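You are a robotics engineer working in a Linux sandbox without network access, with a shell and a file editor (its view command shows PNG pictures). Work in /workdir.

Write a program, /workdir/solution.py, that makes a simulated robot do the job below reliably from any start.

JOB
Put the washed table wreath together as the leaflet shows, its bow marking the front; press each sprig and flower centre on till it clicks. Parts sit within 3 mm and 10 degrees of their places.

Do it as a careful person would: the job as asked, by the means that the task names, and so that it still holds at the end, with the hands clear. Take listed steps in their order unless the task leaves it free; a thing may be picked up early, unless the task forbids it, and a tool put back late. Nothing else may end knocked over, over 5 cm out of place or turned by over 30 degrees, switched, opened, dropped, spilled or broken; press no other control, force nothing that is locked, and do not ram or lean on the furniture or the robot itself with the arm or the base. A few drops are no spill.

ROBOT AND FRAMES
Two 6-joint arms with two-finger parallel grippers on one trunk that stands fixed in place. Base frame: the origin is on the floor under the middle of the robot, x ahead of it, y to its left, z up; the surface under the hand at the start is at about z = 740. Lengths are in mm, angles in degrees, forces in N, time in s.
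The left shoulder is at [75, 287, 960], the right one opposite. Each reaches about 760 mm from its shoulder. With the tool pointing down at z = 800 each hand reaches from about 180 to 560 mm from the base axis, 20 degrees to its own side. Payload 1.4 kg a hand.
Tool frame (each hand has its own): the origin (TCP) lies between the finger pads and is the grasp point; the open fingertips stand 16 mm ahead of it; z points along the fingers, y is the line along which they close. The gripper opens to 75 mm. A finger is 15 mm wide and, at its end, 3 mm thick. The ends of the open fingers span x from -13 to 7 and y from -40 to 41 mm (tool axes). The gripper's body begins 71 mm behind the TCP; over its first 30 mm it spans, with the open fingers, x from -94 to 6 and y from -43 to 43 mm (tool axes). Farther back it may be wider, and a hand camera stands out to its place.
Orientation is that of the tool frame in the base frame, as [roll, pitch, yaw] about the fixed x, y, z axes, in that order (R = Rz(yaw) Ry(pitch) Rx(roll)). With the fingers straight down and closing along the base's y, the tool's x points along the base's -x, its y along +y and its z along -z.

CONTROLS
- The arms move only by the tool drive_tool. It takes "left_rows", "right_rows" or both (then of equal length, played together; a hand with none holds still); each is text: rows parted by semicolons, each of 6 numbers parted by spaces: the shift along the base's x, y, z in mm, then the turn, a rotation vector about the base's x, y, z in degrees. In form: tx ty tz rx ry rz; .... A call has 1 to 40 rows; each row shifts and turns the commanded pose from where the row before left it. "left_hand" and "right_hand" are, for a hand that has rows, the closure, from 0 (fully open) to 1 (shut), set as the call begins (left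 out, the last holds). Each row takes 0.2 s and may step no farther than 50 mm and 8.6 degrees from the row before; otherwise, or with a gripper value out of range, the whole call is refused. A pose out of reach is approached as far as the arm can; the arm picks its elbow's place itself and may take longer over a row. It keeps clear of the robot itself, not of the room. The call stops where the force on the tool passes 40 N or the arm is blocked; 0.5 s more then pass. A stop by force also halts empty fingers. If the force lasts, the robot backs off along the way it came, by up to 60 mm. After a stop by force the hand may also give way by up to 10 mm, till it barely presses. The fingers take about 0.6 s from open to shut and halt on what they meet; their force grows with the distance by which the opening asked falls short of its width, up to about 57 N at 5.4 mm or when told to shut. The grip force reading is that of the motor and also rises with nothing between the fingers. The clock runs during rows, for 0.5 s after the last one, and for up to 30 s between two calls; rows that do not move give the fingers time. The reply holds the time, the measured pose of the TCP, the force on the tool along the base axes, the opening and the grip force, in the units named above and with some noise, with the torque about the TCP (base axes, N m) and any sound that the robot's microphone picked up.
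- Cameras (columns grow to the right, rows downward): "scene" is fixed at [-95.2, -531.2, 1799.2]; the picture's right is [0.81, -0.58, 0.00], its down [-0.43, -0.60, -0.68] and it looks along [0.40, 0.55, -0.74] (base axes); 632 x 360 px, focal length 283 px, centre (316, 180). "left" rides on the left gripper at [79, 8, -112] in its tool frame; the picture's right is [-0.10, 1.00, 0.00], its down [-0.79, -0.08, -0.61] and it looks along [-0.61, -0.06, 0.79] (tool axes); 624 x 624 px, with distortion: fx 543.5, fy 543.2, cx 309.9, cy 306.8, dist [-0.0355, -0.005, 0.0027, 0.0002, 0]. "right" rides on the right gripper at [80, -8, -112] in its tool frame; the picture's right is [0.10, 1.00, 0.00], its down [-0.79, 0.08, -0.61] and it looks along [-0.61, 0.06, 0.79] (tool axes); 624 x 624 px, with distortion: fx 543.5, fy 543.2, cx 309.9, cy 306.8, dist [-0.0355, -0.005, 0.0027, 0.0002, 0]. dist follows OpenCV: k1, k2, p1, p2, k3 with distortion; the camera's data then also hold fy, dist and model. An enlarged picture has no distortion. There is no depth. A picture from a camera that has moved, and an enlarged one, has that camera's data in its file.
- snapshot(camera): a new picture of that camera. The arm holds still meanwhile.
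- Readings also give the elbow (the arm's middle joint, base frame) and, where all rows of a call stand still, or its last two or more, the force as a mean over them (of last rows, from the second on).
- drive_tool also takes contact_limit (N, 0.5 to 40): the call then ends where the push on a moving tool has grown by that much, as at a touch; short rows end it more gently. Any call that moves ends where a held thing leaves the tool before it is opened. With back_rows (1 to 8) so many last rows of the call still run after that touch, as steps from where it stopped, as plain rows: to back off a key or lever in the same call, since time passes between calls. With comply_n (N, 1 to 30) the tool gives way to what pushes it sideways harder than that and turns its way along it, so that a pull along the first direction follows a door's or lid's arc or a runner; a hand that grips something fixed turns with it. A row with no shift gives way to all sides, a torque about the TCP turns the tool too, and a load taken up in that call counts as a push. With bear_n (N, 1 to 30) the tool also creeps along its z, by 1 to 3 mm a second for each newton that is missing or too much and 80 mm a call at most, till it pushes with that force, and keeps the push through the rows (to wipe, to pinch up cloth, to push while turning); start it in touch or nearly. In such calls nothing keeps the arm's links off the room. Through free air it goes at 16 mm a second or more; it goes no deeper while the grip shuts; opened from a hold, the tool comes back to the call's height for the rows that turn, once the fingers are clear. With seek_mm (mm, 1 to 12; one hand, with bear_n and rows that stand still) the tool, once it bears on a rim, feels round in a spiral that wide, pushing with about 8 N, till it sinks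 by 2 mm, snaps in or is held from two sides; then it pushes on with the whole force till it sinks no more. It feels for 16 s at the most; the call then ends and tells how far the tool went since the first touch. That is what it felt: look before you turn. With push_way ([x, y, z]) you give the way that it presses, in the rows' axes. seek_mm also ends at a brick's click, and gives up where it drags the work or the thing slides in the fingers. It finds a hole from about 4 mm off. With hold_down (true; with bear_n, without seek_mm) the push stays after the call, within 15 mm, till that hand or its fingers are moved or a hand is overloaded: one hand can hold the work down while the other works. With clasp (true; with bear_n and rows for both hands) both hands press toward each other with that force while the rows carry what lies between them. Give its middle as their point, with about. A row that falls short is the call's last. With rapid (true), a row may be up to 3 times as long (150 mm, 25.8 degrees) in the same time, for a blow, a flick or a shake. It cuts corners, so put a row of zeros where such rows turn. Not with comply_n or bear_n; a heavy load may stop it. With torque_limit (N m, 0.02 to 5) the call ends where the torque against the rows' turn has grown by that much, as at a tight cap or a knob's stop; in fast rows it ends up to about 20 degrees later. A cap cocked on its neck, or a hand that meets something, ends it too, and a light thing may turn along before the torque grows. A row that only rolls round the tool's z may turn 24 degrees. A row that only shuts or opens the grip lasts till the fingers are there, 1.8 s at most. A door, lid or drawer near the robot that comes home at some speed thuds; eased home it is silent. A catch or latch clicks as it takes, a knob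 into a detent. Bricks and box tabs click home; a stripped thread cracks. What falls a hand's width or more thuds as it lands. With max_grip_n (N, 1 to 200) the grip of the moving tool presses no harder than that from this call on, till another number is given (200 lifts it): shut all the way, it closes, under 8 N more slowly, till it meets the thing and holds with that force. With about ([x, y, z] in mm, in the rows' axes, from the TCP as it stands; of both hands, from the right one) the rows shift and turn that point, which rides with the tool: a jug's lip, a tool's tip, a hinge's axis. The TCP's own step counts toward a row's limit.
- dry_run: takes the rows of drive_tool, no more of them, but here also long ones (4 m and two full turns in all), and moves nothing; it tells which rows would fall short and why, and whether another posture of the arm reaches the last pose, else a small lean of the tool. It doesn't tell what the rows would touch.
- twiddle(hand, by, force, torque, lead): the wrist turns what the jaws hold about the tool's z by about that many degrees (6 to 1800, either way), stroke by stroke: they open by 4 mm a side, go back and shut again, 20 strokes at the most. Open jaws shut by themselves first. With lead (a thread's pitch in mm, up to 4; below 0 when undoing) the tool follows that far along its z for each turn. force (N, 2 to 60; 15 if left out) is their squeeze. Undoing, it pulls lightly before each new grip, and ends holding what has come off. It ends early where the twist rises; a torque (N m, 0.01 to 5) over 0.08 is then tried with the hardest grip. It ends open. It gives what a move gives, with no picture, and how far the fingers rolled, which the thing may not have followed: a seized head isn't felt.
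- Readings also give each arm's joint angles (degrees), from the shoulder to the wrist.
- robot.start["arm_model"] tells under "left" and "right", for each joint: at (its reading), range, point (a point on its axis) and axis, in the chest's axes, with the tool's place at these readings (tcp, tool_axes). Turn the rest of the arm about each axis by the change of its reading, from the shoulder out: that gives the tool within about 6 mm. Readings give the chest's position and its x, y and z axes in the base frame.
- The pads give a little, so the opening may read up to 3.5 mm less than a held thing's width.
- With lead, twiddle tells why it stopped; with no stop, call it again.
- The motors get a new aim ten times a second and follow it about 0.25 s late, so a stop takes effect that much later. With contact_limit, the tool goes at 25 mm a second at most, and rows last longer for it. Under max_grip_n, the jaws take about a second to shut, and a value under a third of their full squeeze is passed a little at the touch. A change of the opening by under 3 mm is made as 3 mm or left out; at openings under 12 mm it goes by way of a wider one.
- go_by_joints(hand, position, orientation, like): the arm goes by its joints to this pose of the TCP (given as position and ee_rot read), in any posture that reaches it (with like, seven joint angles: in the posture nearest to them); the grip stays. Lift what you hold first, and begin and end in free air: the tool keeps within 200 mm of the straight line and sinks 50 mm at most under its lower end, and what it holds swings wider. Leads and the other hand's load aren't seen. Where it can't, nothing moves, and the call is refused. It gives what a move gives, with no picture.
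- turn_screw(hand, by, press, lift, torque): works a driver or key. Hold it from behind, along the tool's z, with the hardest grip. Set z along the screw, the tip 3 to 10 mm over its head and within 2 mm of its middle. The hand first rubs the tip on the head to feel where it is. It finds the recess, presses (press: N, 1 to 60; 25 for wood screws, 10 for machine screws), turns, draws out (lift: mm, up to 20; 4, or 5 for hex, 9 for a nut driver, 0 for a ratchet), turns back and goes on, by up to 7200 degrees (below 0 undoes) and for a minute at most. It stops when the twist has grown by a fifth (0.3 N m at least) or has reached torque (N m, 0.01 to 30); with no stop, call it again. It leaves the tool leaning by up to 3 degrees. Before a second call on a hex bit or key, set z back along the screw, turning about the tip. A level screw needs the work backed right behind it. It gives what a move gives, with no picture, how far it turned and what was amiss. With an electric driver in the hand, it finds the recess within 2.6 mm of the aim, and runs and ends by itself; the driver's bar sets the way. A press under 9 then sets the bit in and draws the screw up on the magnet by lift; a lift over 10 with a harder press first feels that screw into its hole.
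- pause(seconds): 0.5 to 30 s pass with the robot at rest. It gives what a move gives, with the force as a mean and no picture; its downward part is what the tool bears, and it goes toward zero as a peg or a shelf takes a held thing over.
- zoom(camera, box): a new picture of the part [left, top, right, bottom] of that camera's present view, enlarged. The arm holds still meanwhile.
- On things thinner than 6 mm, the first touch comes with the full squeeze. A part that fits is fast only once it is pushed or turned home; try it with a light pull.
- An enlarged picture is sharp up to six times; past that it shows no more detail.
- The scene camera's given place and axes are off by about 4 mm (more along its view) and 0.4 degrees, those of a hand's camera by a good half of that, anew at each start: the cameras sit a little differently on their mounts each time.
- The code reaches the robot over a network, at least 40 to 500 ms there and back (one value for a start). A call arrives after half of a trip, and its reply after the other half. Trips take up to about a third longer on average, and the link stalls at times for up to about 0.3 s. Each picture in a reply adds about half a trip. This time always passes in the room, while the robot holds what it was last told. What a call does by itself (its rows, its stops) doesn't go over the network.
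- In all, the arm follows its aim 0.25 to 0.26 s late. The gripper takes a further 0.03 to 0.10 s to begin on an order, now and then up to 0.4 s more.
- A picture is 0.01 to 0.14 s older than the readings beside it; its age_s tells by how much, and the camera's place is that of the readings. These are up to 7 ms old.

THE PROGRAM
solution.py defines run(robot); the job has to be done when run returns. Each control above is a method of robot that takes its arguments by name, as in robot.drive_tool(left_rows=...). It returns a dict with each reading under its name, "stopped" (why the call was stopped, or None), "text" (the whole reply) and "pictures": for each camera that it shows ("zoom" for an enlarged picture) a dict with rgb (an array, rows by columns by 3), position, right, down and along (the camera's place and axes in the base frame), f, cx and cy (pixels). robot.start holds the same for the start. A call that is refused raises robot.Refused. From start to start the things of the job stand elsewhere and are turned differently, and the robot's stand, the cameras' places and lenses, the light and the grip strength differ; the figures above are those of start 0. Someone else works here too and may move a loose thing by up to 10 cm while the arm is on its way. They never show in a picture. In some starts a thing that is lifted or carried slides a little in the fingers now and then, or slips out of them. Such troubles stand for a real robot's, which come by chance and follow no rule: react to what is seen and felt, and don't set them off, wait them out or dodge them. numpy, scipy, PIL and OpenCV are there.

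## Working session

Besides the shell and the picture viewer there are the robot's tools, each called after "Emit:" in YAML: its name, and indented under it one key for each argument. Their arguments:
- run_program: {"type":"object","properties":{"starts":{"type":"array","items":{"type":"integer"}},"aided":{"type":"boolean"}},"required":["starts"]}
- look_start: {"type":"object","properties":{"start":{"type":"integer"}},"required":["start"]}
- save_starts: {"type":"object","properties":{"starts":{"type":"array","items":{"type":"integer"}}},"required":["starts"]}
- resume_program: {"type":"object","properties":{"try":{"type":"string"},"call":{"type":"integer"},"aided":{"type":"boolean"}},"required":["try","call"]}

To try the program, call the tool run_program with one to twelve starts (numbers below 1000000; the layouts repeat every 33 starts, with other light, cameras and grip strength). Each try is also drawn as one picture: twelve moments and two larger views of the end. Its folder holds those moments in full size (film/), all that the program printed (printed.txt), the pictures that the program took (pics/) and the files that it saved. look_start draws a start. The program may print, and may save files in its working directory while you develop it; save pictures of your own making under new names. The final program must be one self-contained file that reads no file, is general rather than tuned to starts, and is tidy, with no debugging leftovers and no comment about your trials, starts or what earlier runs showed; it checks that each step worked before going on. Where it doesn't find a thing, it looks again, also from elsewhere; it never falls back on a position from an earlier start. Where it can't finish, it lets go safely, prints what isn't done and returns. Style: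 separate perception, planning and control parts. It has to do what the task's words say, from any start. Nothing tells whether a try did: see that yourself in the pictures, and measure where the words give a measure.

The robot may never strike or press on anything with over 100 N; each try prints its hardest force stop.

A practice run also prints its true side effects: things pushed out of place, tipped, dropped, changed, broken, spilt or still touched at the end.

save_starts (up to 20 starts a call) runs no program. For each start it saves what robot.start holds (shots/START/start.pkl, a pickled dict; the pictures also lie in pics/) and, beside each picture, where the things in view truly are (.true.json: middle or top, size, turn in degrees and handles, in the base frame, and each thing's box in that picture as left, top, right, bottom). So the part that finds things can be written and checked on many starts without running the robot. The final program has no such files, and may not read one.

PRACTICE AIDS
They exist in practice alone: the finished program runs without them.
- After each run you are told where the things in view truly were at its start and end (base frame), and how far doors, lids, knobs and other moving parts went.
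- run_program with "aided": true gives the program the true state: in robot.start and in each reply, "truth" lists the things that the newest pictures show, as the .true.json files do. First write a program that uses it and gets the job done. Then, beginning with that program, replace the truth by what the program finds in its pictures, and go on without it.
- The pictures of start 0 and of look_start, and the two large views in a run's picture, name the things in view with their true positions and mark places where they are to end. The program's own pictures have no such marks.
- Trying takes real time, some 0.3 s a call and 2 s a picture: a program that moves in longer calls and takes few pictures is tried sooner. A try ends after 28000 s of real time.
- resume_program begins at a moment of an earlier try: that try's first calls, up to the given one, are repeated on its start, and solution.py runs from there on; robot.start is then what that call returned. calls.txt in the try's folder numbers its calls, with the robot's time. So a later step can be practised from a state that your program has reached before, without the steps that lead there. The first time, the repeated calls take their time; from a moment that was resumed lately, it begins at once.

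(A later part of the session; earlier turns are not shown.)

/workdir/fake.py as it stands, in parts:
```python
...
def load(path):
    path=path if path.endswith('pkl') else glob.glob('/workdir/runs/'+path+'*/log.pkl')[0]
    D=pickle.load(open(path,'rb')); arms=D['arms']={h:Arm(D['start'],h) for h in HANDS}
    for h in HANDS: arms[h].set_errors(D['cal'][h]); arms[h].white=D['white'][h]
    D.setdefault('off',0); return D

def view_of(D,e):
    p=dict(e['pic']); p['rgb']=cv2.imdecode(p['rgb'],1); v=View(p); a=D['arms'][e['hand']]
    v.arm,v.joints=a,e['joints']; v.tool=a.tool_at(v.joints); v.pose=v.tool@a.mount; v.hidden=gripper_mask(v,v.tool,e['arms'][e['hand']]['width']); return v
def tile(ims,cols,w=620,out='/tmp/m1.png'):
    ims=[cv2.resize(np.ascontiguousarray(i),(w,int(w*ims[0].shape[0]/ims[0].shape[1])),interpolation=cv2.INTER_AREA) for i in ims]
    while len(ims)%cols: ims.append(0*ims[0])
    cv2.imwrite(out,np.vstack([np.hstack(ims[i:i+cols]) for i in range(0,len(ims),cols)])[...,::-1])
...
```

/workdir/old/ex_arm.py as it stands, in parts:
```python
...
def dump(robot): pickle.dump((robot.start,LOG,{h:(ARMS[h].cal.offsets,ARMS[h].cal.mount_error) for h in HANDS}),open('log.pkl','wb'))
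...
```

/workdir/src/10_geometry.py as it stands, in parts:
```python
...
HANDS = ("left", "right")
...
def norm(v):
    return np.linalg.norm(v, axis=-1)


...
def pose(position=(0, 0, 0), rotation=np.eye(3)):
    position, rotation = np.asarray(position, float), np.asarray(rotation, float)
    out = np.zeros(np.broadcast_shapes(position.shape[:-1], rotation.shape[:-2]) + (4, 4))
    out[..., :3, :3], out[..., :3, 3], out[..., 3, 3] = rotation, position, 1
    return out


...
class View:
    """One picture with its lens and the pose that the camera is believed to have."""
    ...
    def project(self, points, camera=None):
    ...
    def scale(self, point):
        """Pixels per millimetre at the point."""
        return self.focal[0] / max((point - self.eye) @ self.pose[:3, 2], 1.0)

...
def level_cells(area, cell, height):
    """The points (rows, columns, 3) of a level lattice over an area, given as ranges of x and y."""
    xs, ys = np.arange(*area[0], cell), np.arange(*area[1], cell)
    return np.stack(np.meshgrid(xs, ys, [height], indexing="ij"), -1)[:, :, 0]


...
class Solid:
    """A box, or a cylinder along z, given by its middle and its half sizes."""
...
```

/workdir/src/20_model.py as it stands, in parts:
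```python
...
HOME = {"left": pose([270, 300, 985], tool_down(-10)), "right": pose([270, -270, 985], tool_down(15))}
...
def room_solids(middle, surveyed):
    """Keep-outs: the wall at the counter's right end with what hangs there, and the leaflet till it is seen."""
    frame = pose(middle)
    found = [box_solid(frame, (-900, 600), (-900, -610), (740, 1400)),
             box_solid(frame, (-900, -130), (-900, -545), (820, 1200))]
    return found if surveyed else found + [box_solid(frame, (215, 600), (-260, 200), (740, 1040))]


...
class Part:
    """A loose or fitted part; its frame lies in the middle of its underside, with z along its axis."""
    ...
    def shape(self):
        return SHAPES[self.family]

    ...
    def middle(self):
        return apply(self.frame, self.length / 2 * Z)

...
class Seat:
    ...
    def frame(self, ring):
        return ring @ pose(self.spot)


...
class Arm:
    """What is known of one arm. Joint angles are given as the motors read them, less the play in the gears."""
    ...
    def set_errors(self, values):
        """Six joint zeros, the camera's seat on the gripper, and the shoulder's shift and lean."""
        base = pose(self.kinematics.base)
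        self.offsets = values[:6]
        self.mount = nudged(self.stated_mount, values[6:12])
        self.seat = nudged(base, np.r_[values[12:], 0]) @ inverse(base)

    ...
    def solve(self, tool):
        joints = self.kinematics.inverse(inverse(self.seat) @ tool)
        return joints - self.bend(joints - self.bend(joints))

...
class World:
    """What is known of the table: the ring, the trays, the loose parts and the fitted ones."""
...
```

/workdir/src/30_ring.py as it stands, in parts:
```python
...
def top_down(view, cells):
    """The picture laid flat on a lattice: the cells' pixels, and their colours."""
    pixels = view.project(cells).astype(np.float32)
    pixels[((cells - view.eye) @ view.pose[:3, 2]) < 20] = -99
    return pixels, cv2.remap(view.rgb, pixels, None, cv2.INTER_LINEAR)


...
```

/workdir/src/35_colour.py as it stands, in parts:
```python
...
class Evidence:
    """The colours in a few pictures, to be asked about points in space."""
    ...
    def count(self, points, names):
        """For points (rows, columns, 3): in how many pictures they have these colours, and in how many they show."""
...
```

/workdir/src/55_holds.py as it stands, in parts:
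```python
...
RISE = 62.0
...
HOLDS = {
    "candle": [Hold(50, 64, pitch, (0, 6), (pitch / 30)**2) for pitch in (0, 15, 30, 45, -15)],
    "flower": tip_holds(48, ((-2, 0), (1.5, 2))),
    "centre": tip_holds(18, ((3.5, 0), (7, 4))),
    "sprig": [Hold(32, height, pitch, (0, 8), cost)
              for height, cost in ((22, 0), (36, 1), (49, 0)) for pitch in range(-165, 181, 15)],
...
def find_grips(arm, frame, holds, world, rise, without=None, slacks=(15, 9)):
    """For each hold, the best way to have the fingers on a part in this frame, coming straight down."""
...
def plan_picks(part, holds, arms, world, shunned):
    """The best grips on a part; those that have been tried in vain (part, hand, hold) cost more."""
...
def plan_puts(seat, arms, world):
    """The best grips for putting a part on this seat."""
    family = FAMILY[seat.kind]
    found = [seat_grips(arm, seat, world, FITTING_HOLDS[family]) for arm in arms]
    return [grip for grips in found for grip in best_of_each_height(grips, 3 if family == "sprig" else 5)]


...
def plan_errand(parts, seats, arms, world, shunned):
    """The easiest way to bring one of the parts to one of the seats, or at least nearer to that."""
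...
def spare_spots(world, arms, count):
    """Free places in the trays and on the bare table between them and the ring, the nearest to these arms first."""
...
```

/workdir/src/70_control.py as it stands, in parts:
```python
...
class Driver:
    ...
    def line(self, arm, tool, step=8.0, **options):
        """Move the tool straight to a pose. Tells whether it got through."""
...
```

```bash
cd /workdir && cat >> fake.py <<'E'
def world2(s):
    w=pickle.load(open('/workdir/worlds2.pkl','rb'))[s]; W=World(); W.ring=w['ring']; W.trays=w['trays']; W.tray_pegs=w['pegs']; W.bare=w['bare']; W.surveyed=True
    W.middle=W.ring[:3,3]; W.room=room_solids(W.middle,True); W.clutter=[Solid(pose((a+b)/2),(b-a)/2) for a,b in w['clutter']]; W.loose=[Part(k,f) for k,f in w['loose']]
    arms=[Arm(w['start'],h) for h in HANDS]
    for a in arms: a.set_errors(w['cal'][a.hand]); a.joints=a.solve(HOME[a.hand])
    return W,arms
E
cat > /tmp/f2.py <<'E'
exec(open('/workdir/fake.py').read())
for s,xy in ((26,(552,101)),(31,(611,122))):
    W,arms=world2(s)
    for st in W.steps:
        for q in st: q.filled=True
    seat=min(W.steps[4],key=lambda q:norm(q.frame(W.ring)[:2,3]-xy)); seat.filled=False
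    W.loose=[p for p in W.loose if p.kind=='centre']; print(s,[p.middle for p in W.loose])
    puts=plan_puts(seat,arms,W); print(' puts',[(g.arm.hand[0],g.hold.pitch,round(g.hold.height),round(g.cost)) for g in puts])
    for p in list(W.loose):
        W.loose=[p]
        print('  part',p.middle,[(g.arm.hand[0],g.hold.pitch,round(g.hold.height),round(g.cost)) for g in plan_picks(p,HOLDS['centre'],arms,W,[])][:30])
        try: e=plan_errand([p],[seat],arms,W,[]); print('    ok',e.seat is None)
        except NoWay as x: print('    ',x)
    for spot in spare_spots(W,arms,12):
        f=pose(spot); print('  spot',spot,[[(g.hold.pitch,round(g.hold.height),round(g.cost)) for g in find_grips(a,f,HOLDS['centre'],W,RISE,p)][:5] for a in arms])
E
python3 /tmp/f2.py
```

```text
26 [array([ 399.1, -412.3,  746.4]), array([ 489.9, -350.4,  746.3]), array([ 552.4, -379.7,  746.7]), array([ 641.7, -366.7,  746.3])]
 puts [('l', 38, 6, 13), ('l', 30, 5, 11), ('l', 45, 6, 15), ('l', 30, 9, 9), ('l', 38, 9, 10), ('l', 45, 9, 13), ('r', 38, 9, 12), ('r', 45, 6, 15), ('r', 38, 6, 14), ('r', 45, 9, 13)]
  part [ 399.1 -412.3  746.4] [('r', 0, 4, 0), ('r', 10, 4, 0), ('r', 30, 5, 1), ('r', 20, 5, 1), ('r', -12, 5, 0), ('r', 38, 6, 2), ('r', 45, 6, 3), ('r', 0, 7, 4), ('r', 10, 8, 4), ('r', -12, 8, 4), ('r', 20, 9, 5), ('r', 30, 9, 5), ('r', 38, 9, 6), ('r', 45, 9, 7)]
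    ok False
  part [ 489.9 -350.4  746.3] [('r', 0, 4, 0), ('r', 10, 4, 0), ('r', 30, 5, 2), ('r', 20, 5, 1), ('r', -12, 5, 1), ('r', 38, 6, 3), ('r', 45, 6, 4), ('r', 0, 7, 4), ('r', 10, 8, 4), ('r', -12, 8, 5), ('r', 20, 9, 5), ('r', 30, 9, 6), ('r', 38, 9, 7), ('r', 45, 9, 8)]
    ok False
  part [ 552.4 -379.7  746.7] [('r', 0, 4, 1), ('r', 10, 4, 0), ('r', 30, 5, 1), ('r', 20, 5, 1), ('r', -12, 5, 1), ('r', 38, 6, 2), ('r', 45, 6, 3), ('r', 10, 8, 4), ('r', 20, 9, 5), ('r', 0, 7, 5), ('r', -12, 8, 5), ('r', 30, 9, 5), ('r', 38, 9, 6), ('r', 45, 9, 7)]
    ok False
  part [ 641.7 -366.7  746.3] [('r', 38, 6, 2), ('r', 45, 6, 3), ('r', 30, 5, 1), ('r', 30, 9, 5), ('r', 38, 9, 6), ('r', 45, 9, 7)]
    ok False
  spot [361.7 -54.6 740. ] [[(10, 4, 0), (20, 5, 1), (0, 4, 1), (30, 5, 1), (-12, 5, 2)], [(0, 4, 1), (-12, 5, 1), (30, 5, 1), (10, 4, 2), (20, 5, 2)]]
  spot [ 386.7 -156.   744. ] [[(30, 5, 1), (38, 6, 2), (45, 6, 3), (30, 9, 5), (38, 9, 6)], [(0, 4, 0), (10, 4, 0), (-12, 5, 0), (20, 5, 1), (30, 5, 1)]]
  spot [361.7 195.4 740. ] [[(0, 4, 0), (10, 4, 0), (-12, 5, 0), (20, 5, 1), (30, 5, 1)], [(30, 5, 1), (38, 6, 2), (45, 6, 3), (30, 9, 5), (38, 9, 6)]]
  spot [ 434.7 -156.4  744. ] [[(30, 5, 2), (38, 6, 2), (45, 6, 3), (38, 9, 6), (30, 9, 6)], [(0, 4, 0), (10, 4, 0), (-12, 5, 0), (20, 5, 1), (30, 5, 1)]]
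  spot [411.7 175.4 740. ] [[(0, 4, 0), (10, 4, 0), (-12, 5, 1), (20, 5, 1), (30, 5, 1)], [(30, 5, 2), (38, 6, 3), (45, 6, 4), (30, 9, 6), (38, 9, 7)]]
  spot [ 398.4 -201.1  744. ] [[(38, 6, 2), (45, 6, 3), (38, 9, 6), (45, 9, 7)], [(0, 4, 0), (10, 4, 0), (-12, 5, 0), (20, 5, 1), (30, 5, 1)]]
  spot [ 482.7 -156.8  744. ] [[(38, 6, 3), (45, 6, 3), (38, 9, 7), (45, 9, 7)], [(0, 4, 0), (10, 4, 0), (20, 5, 1), (-12, 5, 1), (30, 5, 1)]]
  spot [361.7 245.4 740. ] [[(0, 4, 0), (10, 4, 0), (-12, 5, 0), (20, 5, 1), (30, 5, 1)], [(38, 6, 2), (45, 6, 3), (38, 9, 6), (45, 9, 7)]]
  spot [411.7 225.4 740. ] [[(0, 4, 0), (10, 4, 0), (-12, 5, 1), (20, 5, 1), (30, 5, 1)], [(38, 6, 2), (45, 6, 3), (38, 9, 6), (45, 9, 7)]]
  spot [ 446.4 -201.5  744. ] [[(45, 6, 3), (38, 6, 7), (45, 9, 7), (38, 9, 12)], [(0, 4, 0), (10, 4, 0), (-12, 5, 0), (20, 5, 1), (30, 5, 1)]]
  spot [ 386.1 -246.   744. ] [[(45, 6, 3), (45, 9, 7), (38, 6, 8), (38, 9, 13)], [(0, 4, 0), (10, 4, 0), (-12, 5, 0), (20, 5, 1), (30, 5, 1)]]
  spot [461.7 195.4 740. ] [[(0, 4, 0), (10, 4, 0), (20, 5, 1), (-12, 5, 1), (30, 5, 1)], [(45, 6, 4), (38, 6, 4), (45, 9, 8), (38, 9, 8)]]
31 [array([ 504.5, -402.4,  746.7]), array([ 680.2, -397.5,  747.2]), array([ 562.5, -428.3,  746.8]), array([ 441.8, -460.6,  746.8])]
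 puts [('l', 45, 6, 15), ('l', 30, 5, 19), ('l', 38, 6, 13), ('l', 30, 9, 23), ('l', 38, 9, 10), ('l', 45, 9, 13)]
  part [ 504.5 -402.4  746.7] [('r', 0, 4, 0), ('r', 10, 4, 0), ('r', 30, 5, 1), ('r', 20, 5, 1), ('r', -12, 5, 1), ('r', 38, 6, 2), ('r', 45, 6, 3), ('r', 0, 7, 4), ('r', 10, 8, 4), ('r', 20, 9, 5), ('r', -12, 8, 5), ('r', 30, 9, 5), ('r', 38, 9, 6), ('r', 45, 9, 7)]
    ok True
  part [ 680.2 -397.5  747.2] [('r', 38, 9, 6), ('r', 45, 6, 3), ('r', 38, 6, 2), ('r', 45, 9, 7)]
    ok True
  part [ 562.5 -428.3  746.8] [('r', -12, 5, 2), ('r', 30, 5, 1), ('r', 10, 4, 1), ('r', 20, 5, 1), ('r', 38, 6, 2), ('r', 45, 6, 3), ('r', 20, 9, 5), ('r', 10, 8, 5), ('r', 30, 9, 5), ('r', -12, 8, 6), ('r', 38, 9, 6), ('r', 45, 9, 7)]
    ok True
  part [ 441.8 -460.6  746.8] []
     no way found to bring a flower centre to its place
  spot [402.2  -3.4 740. ] [[(10, 4, 0), (0, 4, 0), (20, 5, 1), (-12, 5, 1), (30, 5, 1)], [(0, 4, 1), (-12, 5, 1), (30, 5, 1), (10, 4, 2), (20, 5, 2)]]
  spot [402.2 -53.4 740. ] [[(10, 4, 0), (20, 5, 1), (30, 5, 1), (0, 4, 1), (-12, 5, 2)], [(10, 4, 0), (0, 4, 0), (-12, 5, 1), (20, 5, 1), (30, 5, 1)]]
  spot [452.2 -53.4 740. ] [[(20, 5, 1), (30, 5, 1), (38, 6, 2), (-12, 5, 3), (45, 6, 3)], [(0, 4, 0), (10, 4, 1), (-12, 5, 1), (20, 5, 1), (30, 5, 2)]]
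  spot [502.2 -73.4 740. ] [[(30, 5, 1), (38, 6, 2), (45, 6, 3), (30, 9, 5), (38, 9, 6)], [(10, 4, 0), (20, 5, 1), (0, 4, 1), (-12, 5, 1), (30, 5, 2)]]
  spot [ 428.8 -163.9  744. ] [[(30, 5, 2), (38, 6, 2), (45, 6, 3), (30, 9, 6), (38, 9, 6)], [(0, 4, 0), (10, 4, 0), (-12, 5, 0), (20, 5, 1), (30, 5, 1)]]
  spot [402.2 216.6 740. ] [[(0, 4, 0), (10, 4, 0), (-12, 5, 0), (20, 5, 1), (30, 5, 1)], [(38, 6, 2), (45, 6, 3), (38, 9, 6), (45, 9, 7)]]
  spot [ 476.7 -166.   744. ] [[(38, 6, 2), (45, 6, 3), (38, 9, 6), (45, 9, 7)], [(0, 4, 0), (10, 4, 0), (20, 5, 1), (-12, 5, 1), (30, 5, 1)]]
  spot [ 426.9 -208.9  744. ] [[(38, 6, 3), (45, 6, 3), (38, 9, 7), (45, 9, 7)], [(0, 4, 0), (10, 4, 0), (-12, 5, 0), (20, 5, 1), (30, 5, 1)]]
  spot [572.2 -63.4 740. ] [[(45, 6, 8), (45, 9, 12)], [(30, 5, 1), (38, 6, 2), (45, 6, 3), (20, 5, 5), (30, 9, 5)]]
  spot [452.2 226.6 740. ] [[(0, 4, 0), (10, 4, 0), (-12, 5, 1), (20, 5, 1), (30, 5, 1)], [(45, 6, 3), (45, 9, 7)]]
  spot [ 474.8 -210.9  744. ] [[(45, 6, 4), (45, 9, 8)], [(0, 4, 0), (10, 4, 0), (20, 5, 1), (-12, 5, 1), (30, 5, 1)]]
  spot [622.2 -43.4 740. ] [[], [(38, 6, 3), (45, 6, 4), (38, 9, 7), (45, 9, 8)]]
```

```bash
cd /workdir && python3 -c "
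import cv2
im=cv2.imread('runs/025_start26/film.png'); print(im.shape)
h=im.shape[0]; cv2.imwrite('/tmp/m1.png',im[int(h*0.52):])"; ls runs/025_start26/pics | tail -32 | grep png | tr '\n' ' '
```

```text
(1000, 1280, 3)
759_right.png 762_right.png 772_right.png 774_right.png 783_right.png 785_zoom.png 787_zoom.png 798_right.png 802_left.png 813_right.png 815_right.png 823_right.png 825_zoom.png 827_zoom.png 842_right.png 845_right.png 
```

View /tmp/m1.png

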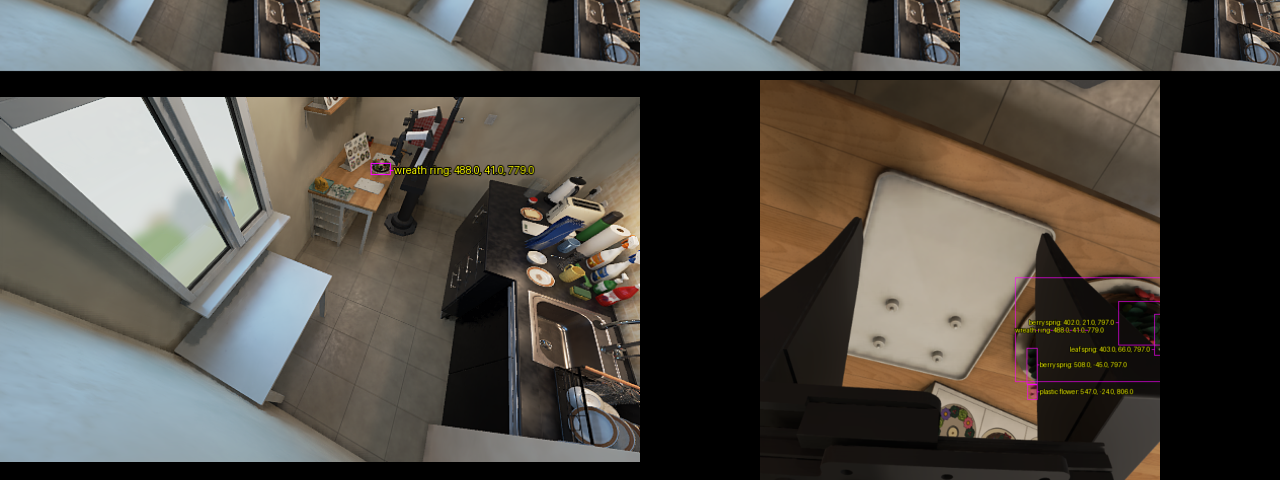

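```bash
cd /workdir && python3 - <<'E'
import json,glob,os,numpy as np
fs=sorted(glob.glob('runs/025_start26/pics/*.json'),key=lambda f:int(os.path.basename(f).split('_')[0]))[-34:]
for f in fs:
    if 'zoom' in f: continue
    p=json.load(open(f)); o=np.array(p['position']); a=np.array(p['along'])
    print(os.path.basename(f)[:-5],np.round(o+a*(745-o[2])/a[2])[:2].astype(int),end='; ')
E
cat > /tmp/f3.py <<'E'
exec(open('/workdir/fake.py').read())
for s,xy in ((31,(441,-460)),(26,(399,-412)),(26,(641,-366))):
    W,arms=world2(s); W.loose=[p for p in W.loose if p.kind=='centre']; p=min(W.loose,key=lambda p:norm(p.middle[:2]-xy)); W.loose=[p]
    print(s,p.middle,'clutter near',[(((c.low+c.high)/2)[:2].round().tolist(),c.high[2]) for c in W.clutter if norm(((c.low+c.high)/2-p.middle)[:2])<110][:14])
    n=lambda:len(find_grips(arms[1],p.frame,HOLDS['centre'],W,RISE,p))
    print(n()); c=W.clutter; W.clutter=[]; print('no clutter',n()); W.clutter=c; W.room=[]; print('no room',n())
E
python3 /tmp/f3.py
```

```text
708_left [519 447]; 710_left [407 442]; 712_left [408 442]; 714_left [517 393]; 716_left [422 424]; 718_left [529 634]; 720_left [637 403]; 722_left [676 408]; 725_right [ 457 -264]; 727_right [ 626 -280]; 729_right [ 430 -295]; 731_right [ 346 -100]; 733_right [ 562 -254]; 736_right [ 548 -445]; 738_right [ 651 -391]; 745_right [540 132]; 759_right [550 135]; 762_right [537 121]; 772_right [ 482 -397]; 774_right [ 601 -435]; 783_right [624 345]; 798_right [626 344]; 802_left [559  19]; 813_right [ 650 -311]; 815_right [ 870 -405]; 823_right [926 224]; 842_right [977 253]; 845_right [849 174]; 31 [ 441.8 -460.6  746.8] clutter near []
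0
no clutter 0
no room 14
26 [ 399.1 -412.3  746.4] clutter near []
14
no clutter 14
no room 14
26 [ 641.7 -366.7  746.3] clutter near []
6
no clutter 6
no room 6
```

```bash
cd /workdir && python3 - <<'E'
import json,glob,os,numpy as np,cv2
fs=sorted(glob.glob('runs/025_start26/pics/*.png'),key=lambda f:int(os.path.basename(f).split('_')[0]))
print([os.path.basename(f)[:-4] for f in fs[-44:-34]])
ims=[cv2.resize(cv2.imread(f'runs/025_start26/pics/{n}.png'),(440,440)) for n in ('725_right','729_right','736_right','738_right')]+[cv2.resize(cv2.imread(f),(440,440)) for f in fs[-42:-40]]
cv2.imwrite('/tmp/m1.png',np.vstack([np.hstack(ims[:3]),np.hstack(ims[3:])]))
E
```

```text
['671_left', '673_zoom', '675_zoom', '691_left', '693_right', '695_right', '700_left', '702_left', '704_left', '706_left']
```

View /tmp/m1.png

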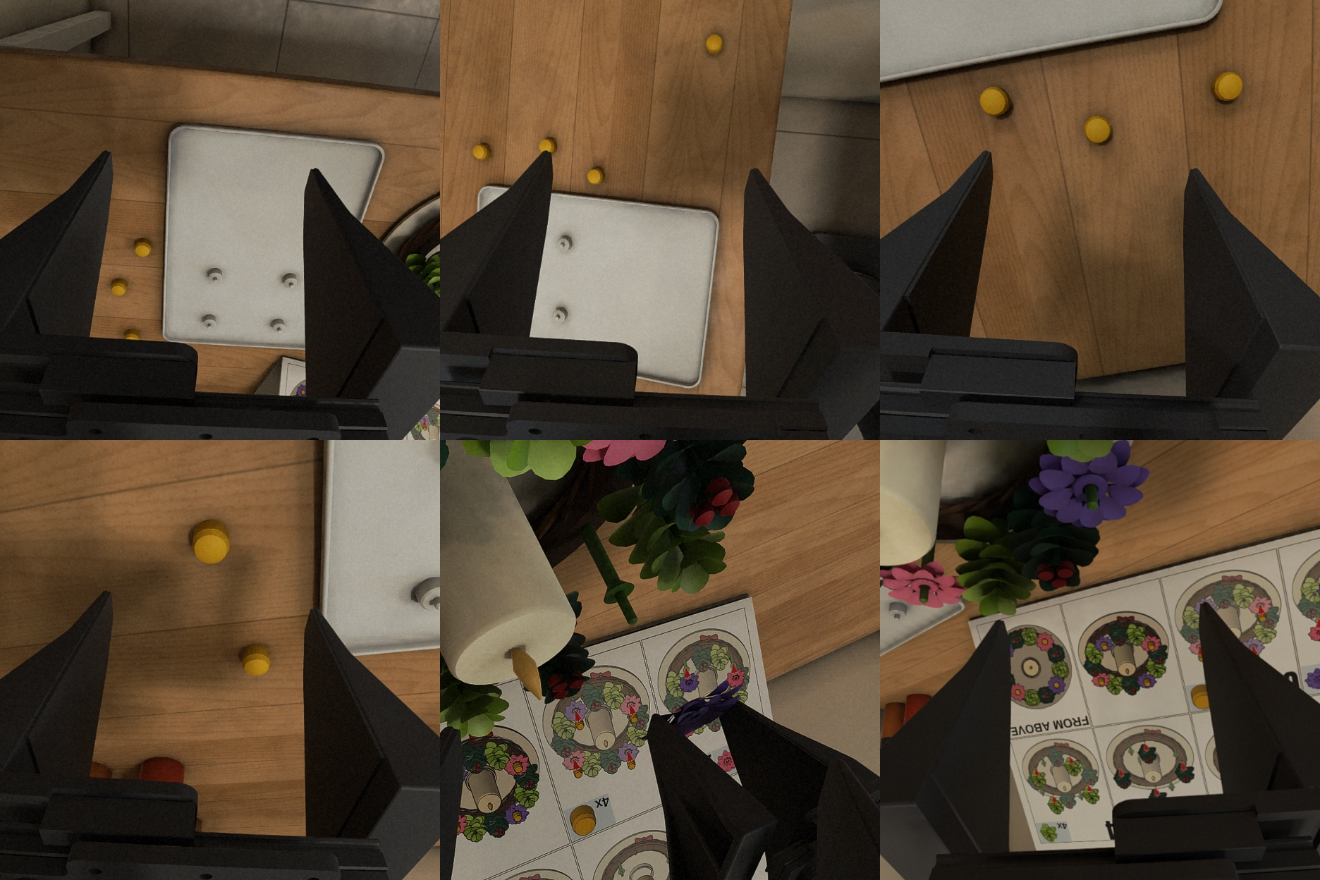

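```bash
cd /workdir && python3 - <<'E'
import json,glob,collections
names=collections.Counter()
for f in glob.glob('shots/*/pics/*.true.json'):
    d=json.load(open(f)); 
    T=d if isinstance(d,list) else d.get('things',d)
    for t in T: names[t['name']]+=1
print(names)
d=json.load(open('shots/31/pics/000_scene.true.json'))
for t in d: 
    if 'sprig' not in t['name'] and 'flower' not in t['name']: print(t)
E
python3 -c "
import cv2,numpy as np
ims=[cv2.resize(cv2.imread(f'/workdir/shots/{s}/pics/000_scene.png'),(632,360)) for s in (24,25,27,28,29,31)]
cv2.imwrite('/tmp/m1.png',np.vstack([np.hstack(ims[i:i+2]) for i in (0,2,4)]))"
```

```text
Counter({'berry sprig': 261, 'plastic flower': 255, 'leaf sprig': 204, 'flower centre': 180, 'wreath ring': 66, 'battery candle': 66, 'white drying tray': 18, 'tea towel': 6})Traceback (most recent call last):
  File "<stdin>", line 10, in <module>
TypeError: string indices must be integers, not 'str'
```

View /tmp/m1.png

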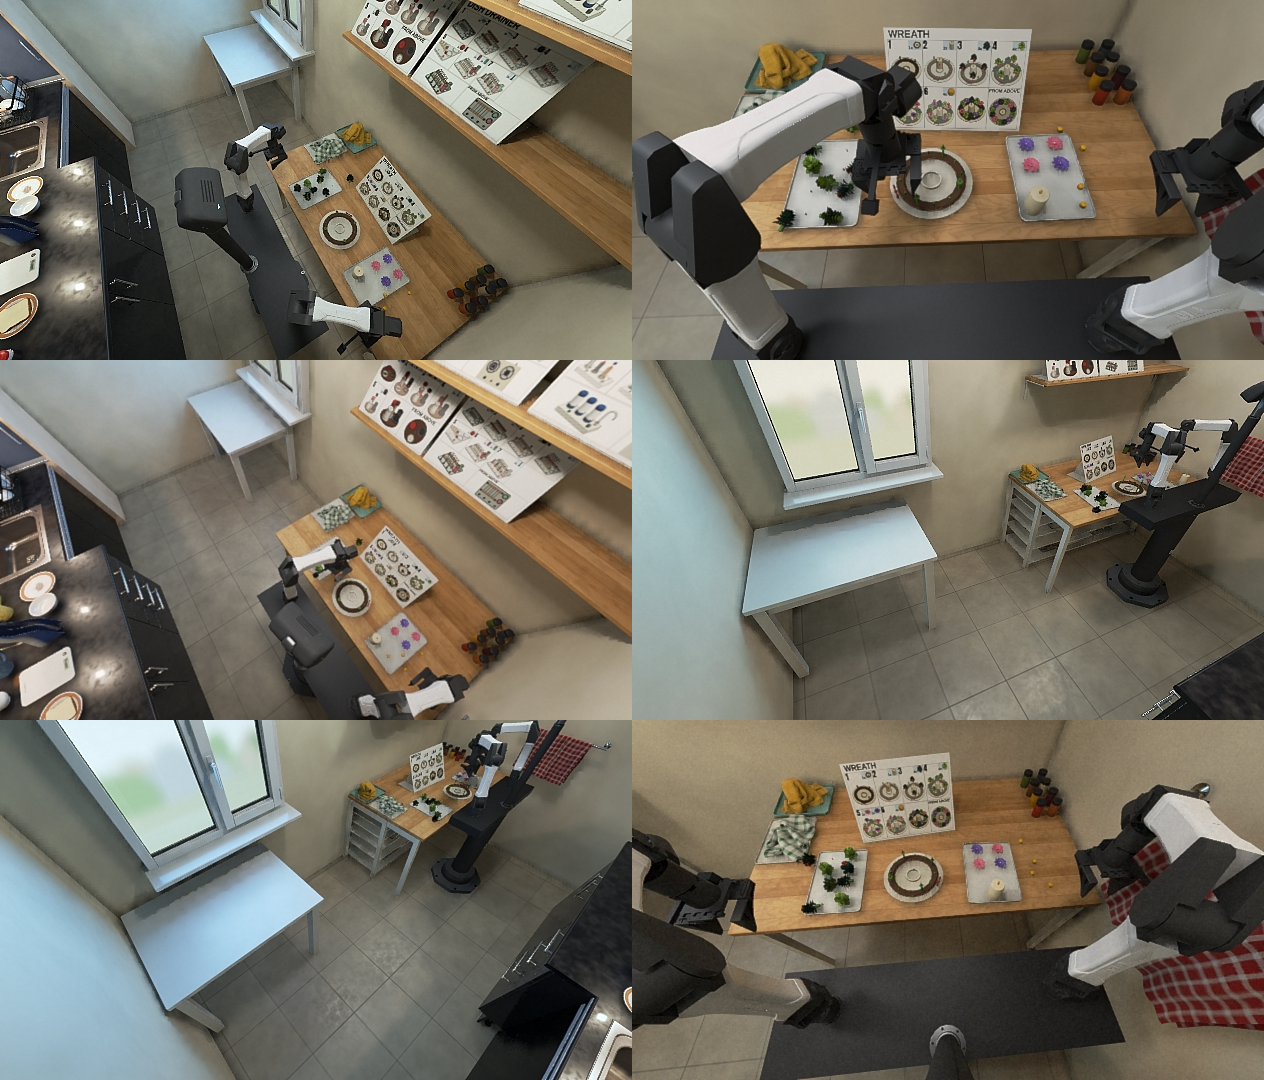

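```bash
cd /workdir && cat > /tmp/w1.py <<'E'
exec(open('/workdir/fake.py').read())
import json
ims=[]
for s in sorted(map(int,__import__('os').listdir('/workdir/shots'))):
    st=pickle.load(open(f'/workdir/shots/{s}/start.pkl','rb')); v=View(st['pictures']['scene'])
    T=[t for f in glob.glob(f'/workdir/shots/{s}/pics/*.true.json') for t in json.load(open(f))['things']]
    r=[t for t in T if t['name']=='wreath ring'][0]; c=np.array(r.get('centre',r.get('middle')))
    if norm(v.eye-c)>1700: continue
    cells=level_cells(((c[0]-300,c[0]+500),(c[1]-850,c[1]+150)),3.2,740.)[::-1,::-1]
    px,im=top_down(v,cells); im=im.copy()
    for y in (-545,-610,-700): j=int((150-y)/3.2); im[:,j]=(0,255,0) if y==-610 else (0,120,255)
    im[int((500+130)/3.2)]=(0,255,0)
    cv2.putText(im,f'{s} {c[0]:.0f},{c[1]:.0f}',(2,14),0,0.5,(255,255,0)); ims.append(im)
tile(ims,4,w=313)
E
python3 /tmp/w1.py
```

```text
(no output)
```

View /tmp/m1.png

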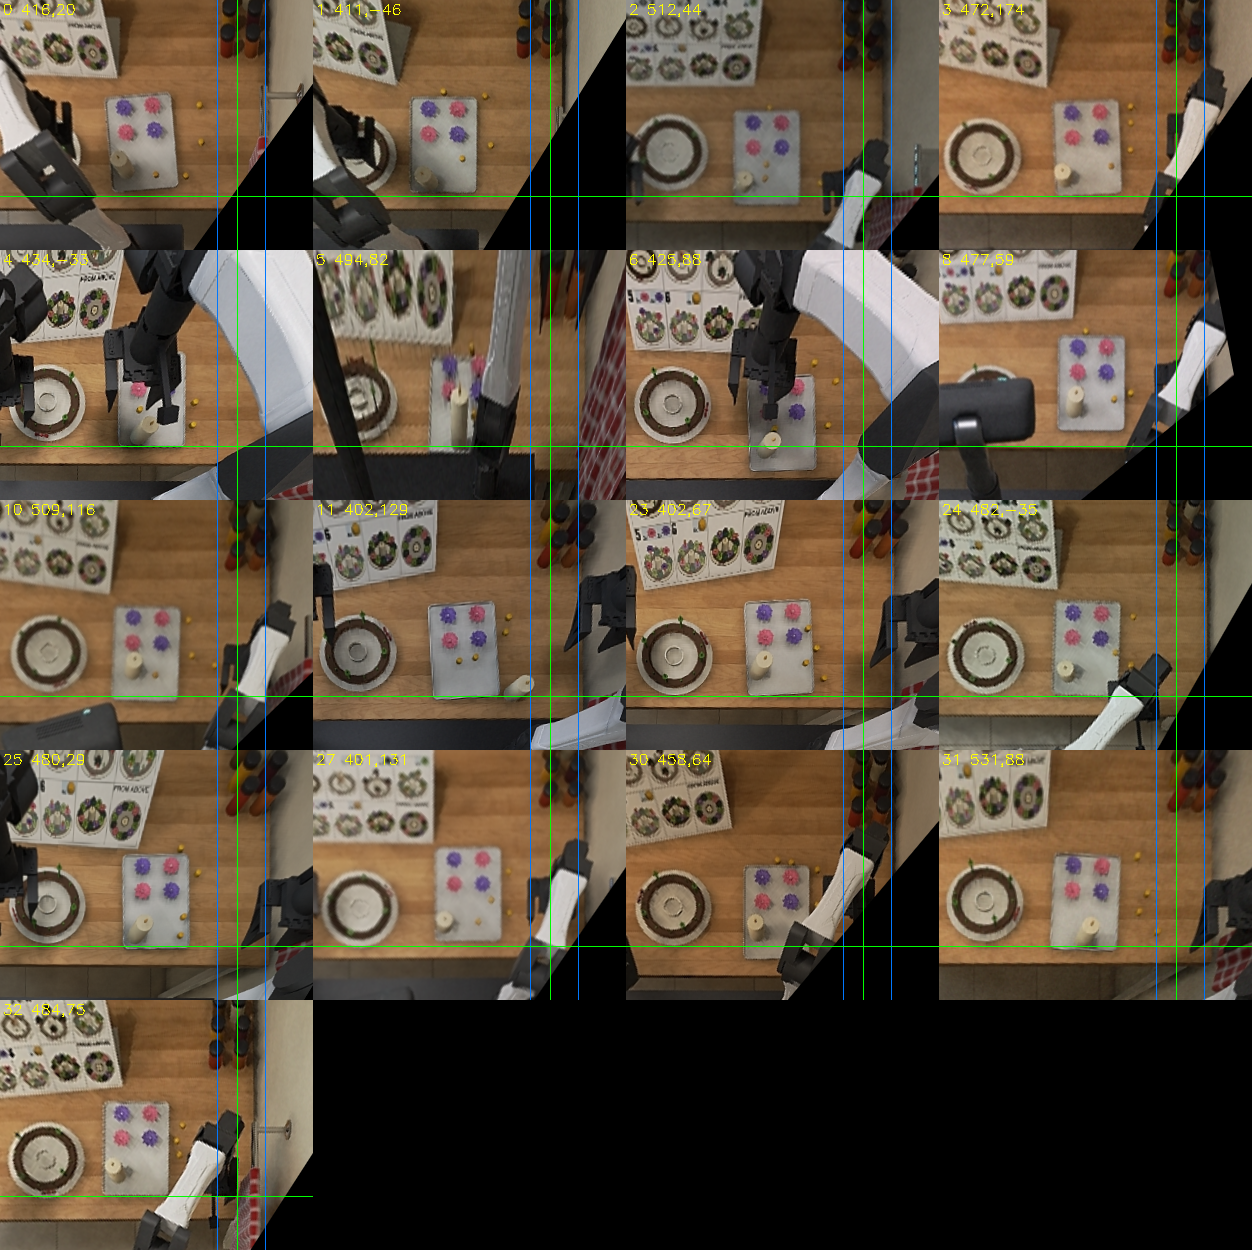

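```bash
cd /workdir && cat > /tmp/w2.py <<'E'
exec(open('/workdir/fake.py').read())
import json
ims=[]
# lay the picture on the wall plane y = edge, x from ring-700 to ring+300, z 600..1400; and on level planes
for s,edge in ((0,-700),(32,-675),(31,-715),(29,-700),(28,-700),(26,-700)):
    st=pickle.load(open(f'/workdir/shots/{s}/start.pkl','rb')); v=View(st['pictures']['scene'])
    T=[t for f in glob.glob(f'/workdir/shots/{s}/pics/*.true.json') for t in json.load(open(f))['things']]
    r=[t for t in T if t['name']=='wreath ring'][0]; c=np.array(r['centre'])
    m=v.project([c[0]-150,c[1]+edge,1000]); h=560*v.scale(np.array([c[0]-150,c[1]+edge,1000])); k=210/h
    im=cv2.warpAffine(v.rgb,np.array([[k,0,-k*(m[0]-h)],[0,k,-k*(m[1]-h)]]),(420,420),flags=cv2.INTER_CUBIC)
    pr=lambda p:tuple(np.round((v.project(np.array(p,float)+[c[0],c[1],0])-m+h)*k).astype(int).tolist())
    for z in (740,900,1000,1100,1200): cv2.line(im,pr([-500,edge,z]),pr([200,edge,z]),(0,255,0),1); cv2.putText(im,str(z),pr([200,edge,z]),0,0.35,(255,255,0))
    for x in (-400,-300,-200,-100,0,100): cv2.line(im,pr([x,edge,740]),pr([x,edge,1200]),(0,200,255),1); cv2.putText(im,str(x),pr([x,edge,740]),0,0.35,(255,255,0))
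    cv2.putText(im,f'{s} {v.eye}',(2,14),0,0.5,(255,255,0)); ims.append(im)
tile(ims,3,w=420)
E
python3 /tmp/w2.py
```

```text
(no output)
```

View /tmp/m1.png

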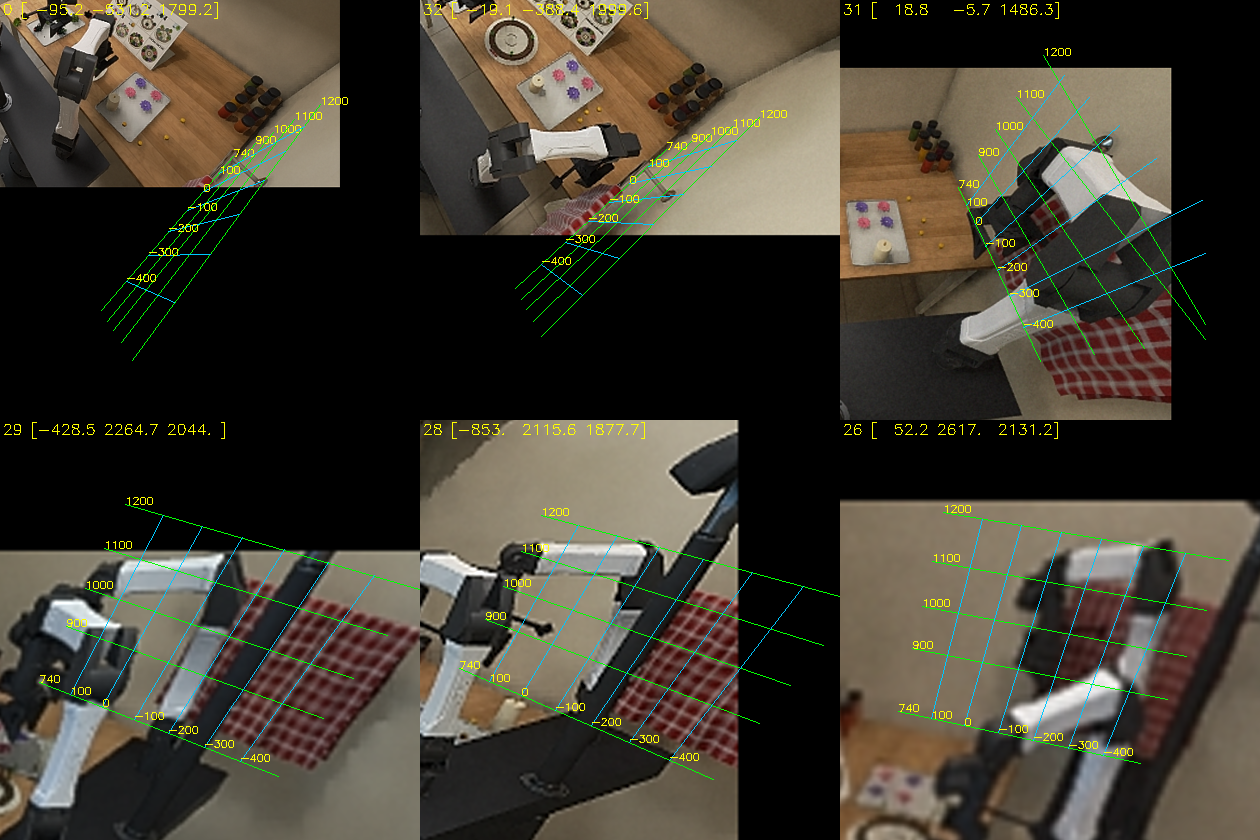

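```bash
cd /workdir && cat src/35_colour.py; ls -d runs/02[2-4]_* | tr '\n' ' '; df -h /workdir | tail -1
```

```text
# ======================================================================================
# PERCEPTION: colours
# ======================================================================================

COLOURS = ("unseen", "other", "wood", "grey", "cream", "amber", "yellow", "pink", "purple", "red",
           "tube", "leaf", "dark")
CODE = {name: code for code, name in enumerate(COLOURS)}
VISIBLE, PALE, GROUND = COLOURS[1:], ("grey", "cream"), ("wood", "grey", "cream")


def plate_colour(view, ring):
    """The colour of the plate inside the ring, which serves as this camera's white."""
    pixels = view.project(apply(ring, 50 * heading(np.arange(0, 360, 5.0)) + PLATE_TOP * Z))
    pixels = pixels[view.inside(pixels) & (sample(view.hidden, pixels) == 0)]
    return np.array([np.median(sample(view.rgb[..., channel], pixels)) for channel in range(3)], float)


def chroma(view, blur=0.8):
    """Per pixel, as logarithms and against the camera's white: red over green, blue over green, brightness."""
    balanced = cv2.GaussianBlur(view.rgb.astype(np.float32), (0, 0), blur) / view.arm.white
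    red, green, blue = cv2.split(np.log((balanced + 0.022).astype(np.float32)))
    return red - green, blue - green, np.maximum(np.maximum(red, green), blue)


def label_colours(view):
    """For each pixel, the code of its colour."""
    red, blue, light = chroma(view, 0.8 * max(1.0, view.focal[0] / 1100))
    shaded = (light < -1.6) & (blue > -0.8) & (blue < -0.25) & (red < 0.1)
    warm = blue < 0.95 * red - 0.05
    tests = {
        "grey": (red > -0.16) & (red < 0.12) & (blue > -0.07) & (blue < 0.25) & (light > -1.3),
        "cream": (red > -0.03) & (red < 0.17) & (blue <= -0.07) & (blue > -0.5) & (light > -1.5),
        "amber": (red > 0.1) & (red < 0.5) & (blue < -0.42),
        "wood": (red > 0.1) & (red < 0.45) & (np.abs(blue + 1.35 * red) < 0.11 + 0.1 * red) & (light > -1.6),
        "yellow": (red > 0.1) & (red < 0.5) & (blue < -0.55 - 0.7 * red),
        "red": (red > 0.55) & (blue > -0.22),
        "pink": (red > 0.3) & (blue > 0.24 * red + 0.02),
        "purple": (blue > 0.3) & (blue > 1.3 * red) & (red > 0),
        "dark": ((red < -0.27) & (light < -0.8)) | ((red < -0.12) & (light < -2.0)) | shaded,
        "leaf": warm & (red < -0.1 - 0.13 * (blue + 0.4)) & (red < 0.05) & (blue < -0.36) & ~shaded,
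        "tube": warm & (red < -0.16 + 0.21 * blue) & (blue > -1.15) & (light > -1.7),
    }
    labels = np.full(red.shape, CODE["other"], np.uint8)
    for name, passed in tests.items():
        labels[passed] = CODE[name]
    tube = (labels == CODE["tube"]).astype(np.uint8)
    speck = cv2.getStructuringElement(cv2.MORPH_ELLIPSE, (2 * int(view.focal[0] / 200) + 1,) * 2)
    labels[tube > cv2.morphologyEx(tube, cv2.MORPH_OPEN, speck)] = CODE["leaf"]
    labels[view.hidden] = CODE["unseen"]
    return labels


class Evidence:
    """The colours in a few pictures, to be asked about points in space."""

    def __init__(self, views, blur=1.2):
        self.views, self.blur = views, blur
        self.labels = [view.labels for view in views]
        self.masks = {}

    def mask(self, index, names):
        if (index, names) not in self.masks:
            found = np.array([name in names for name in COLOURS], np.float32)[self.labels[index]]
            self.masks[index, names] = cv2.GaussianBlur(found, (0, 0), self.blur * self.views[index].focal[0] / 300)
        return self.masks[index, names]

    def count(self, points, names):
        """For points (rows, columns, 3): in how many pictures they have these colours, and in how many they show."""
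        hits, seen = np.zeros((2,) + points.shape[:-1], np.float32)
        for index, view in enumerate(self.views):
            pixels = view.project(points).astype(np.float32)
            hits += cv2.remap(self.mask(index, names), pixels, None, cv2.INTER_LINEAR)
            seen += cv2.remap(self.mask(index, VISIBLE), pixels, None, cv2.INTER_LINEAR)
        return hits, seen

    def share(self, points, names):
        hits, seen = self.count(points, names)
        return hits / (seen + 0.15)

    def mean_share(self, points, names):
        hits, seen = self.count(points, names)
        return hits.mean(1) / (seen.mean(1) + 0.12)

    def masked(self, hulls):
        """The same evidence, with what the hulls of these point sets cover counted as unseen."""
        rest = copy(self)
        rest.labels = [np.where(fill_hulls(view, hulls), CODE["unseen"], labels)
                       for view, labels in zip(self.views, self.labels)]
        rest.masks = {}
        return rest

    def without(self, parts):
        return self.masked([points for part in parts for points in part.outline()])

    def without_ring(self, world):
        hulls = [cylinder_points((0, 0, PLATE_TOP, PEG_TOP, RING_RADIUS + 12), 24)]
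        hulls += [cylinder_points((*PEGS[index, :2], RING_TOP, STEM_TOP, 10)) for index in STEMS]
        return self.masked([apply(world.ring, points) for points in hulls]).without(world.fitted)
runs/022_start12 runs/022_start13 runs/022_start14 runs/022_start48 runs/022_start49 runs/022_start50 runs/022_start51 runs/022_start52 runs/022_start53 runs/022_start54 runs/022_start55 runs/022_start69 runs/023_start100 runs/023_start101 runs/023_start102 runs/023_start103 runs/023_start104 runs/023_start105 runs/023_start106 runs/023_start107 runs/023_start108 runs/023_start109 runs/023_start110 runs/023_start99 runs/024_start140 runs/024_start144 runs/024_start145 runs/024_start146 runs/024_start147 runs/024_start148 runs/024_start149 runs/024_start150 runs/024_start151 runs/024_start152 runs/024_start153 runs/024_start154 /dev/vda        252G   18G   64G  22% /
```

```bash
cd /workdir && cat > /tmp/w3.py <<'E'
exec(open('/workdir/fake.py').read())
out={}
for d in sorted(glob.glob('/workdir/runs/02[2-4]_*')):
    D=load(d+'/log.pkl'); sv=[]
    for e in D['views']:
        if e['who']=='survey': sv.append(e)
        elif sv: break
    c=sv[0]['ring'][:3,3]; views=[view_of(D,e) for e in sv if e['hand']=='right']; ev=Evidence(views)
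    cells=level_cells(((c[0]-300,c[0]+260),(c[1]-860,c[1]-400)),4.,740.)
    wood,seen=ev.count(cells,('wood',)); out[d.split('start')[1]]=(wood,seen,c)
pickle.dump(out,open('/tmp/edge.pkl','wb'))
ims=[]
for s,(wood,seen,c) in out.items():
    im=np.zeros(wood.shape+(3,),np.uint8); sh=wood/(seen+.01); im[...,0]=200*sh; im[...,1]=130*sh; im[...,2]=np.where(seen>.3,200*(1-sh),0)
    im=cv2.resize(im[::-1,::-1],None,fx=1.2,fy=1.2); cv2.putText(im,s,(2,14),0,0.5,(255,255,255)); ims.append(im)
tile(ims,9,w=138)
E
python3 /tmp/w3.py
```

```text
(no output)
```

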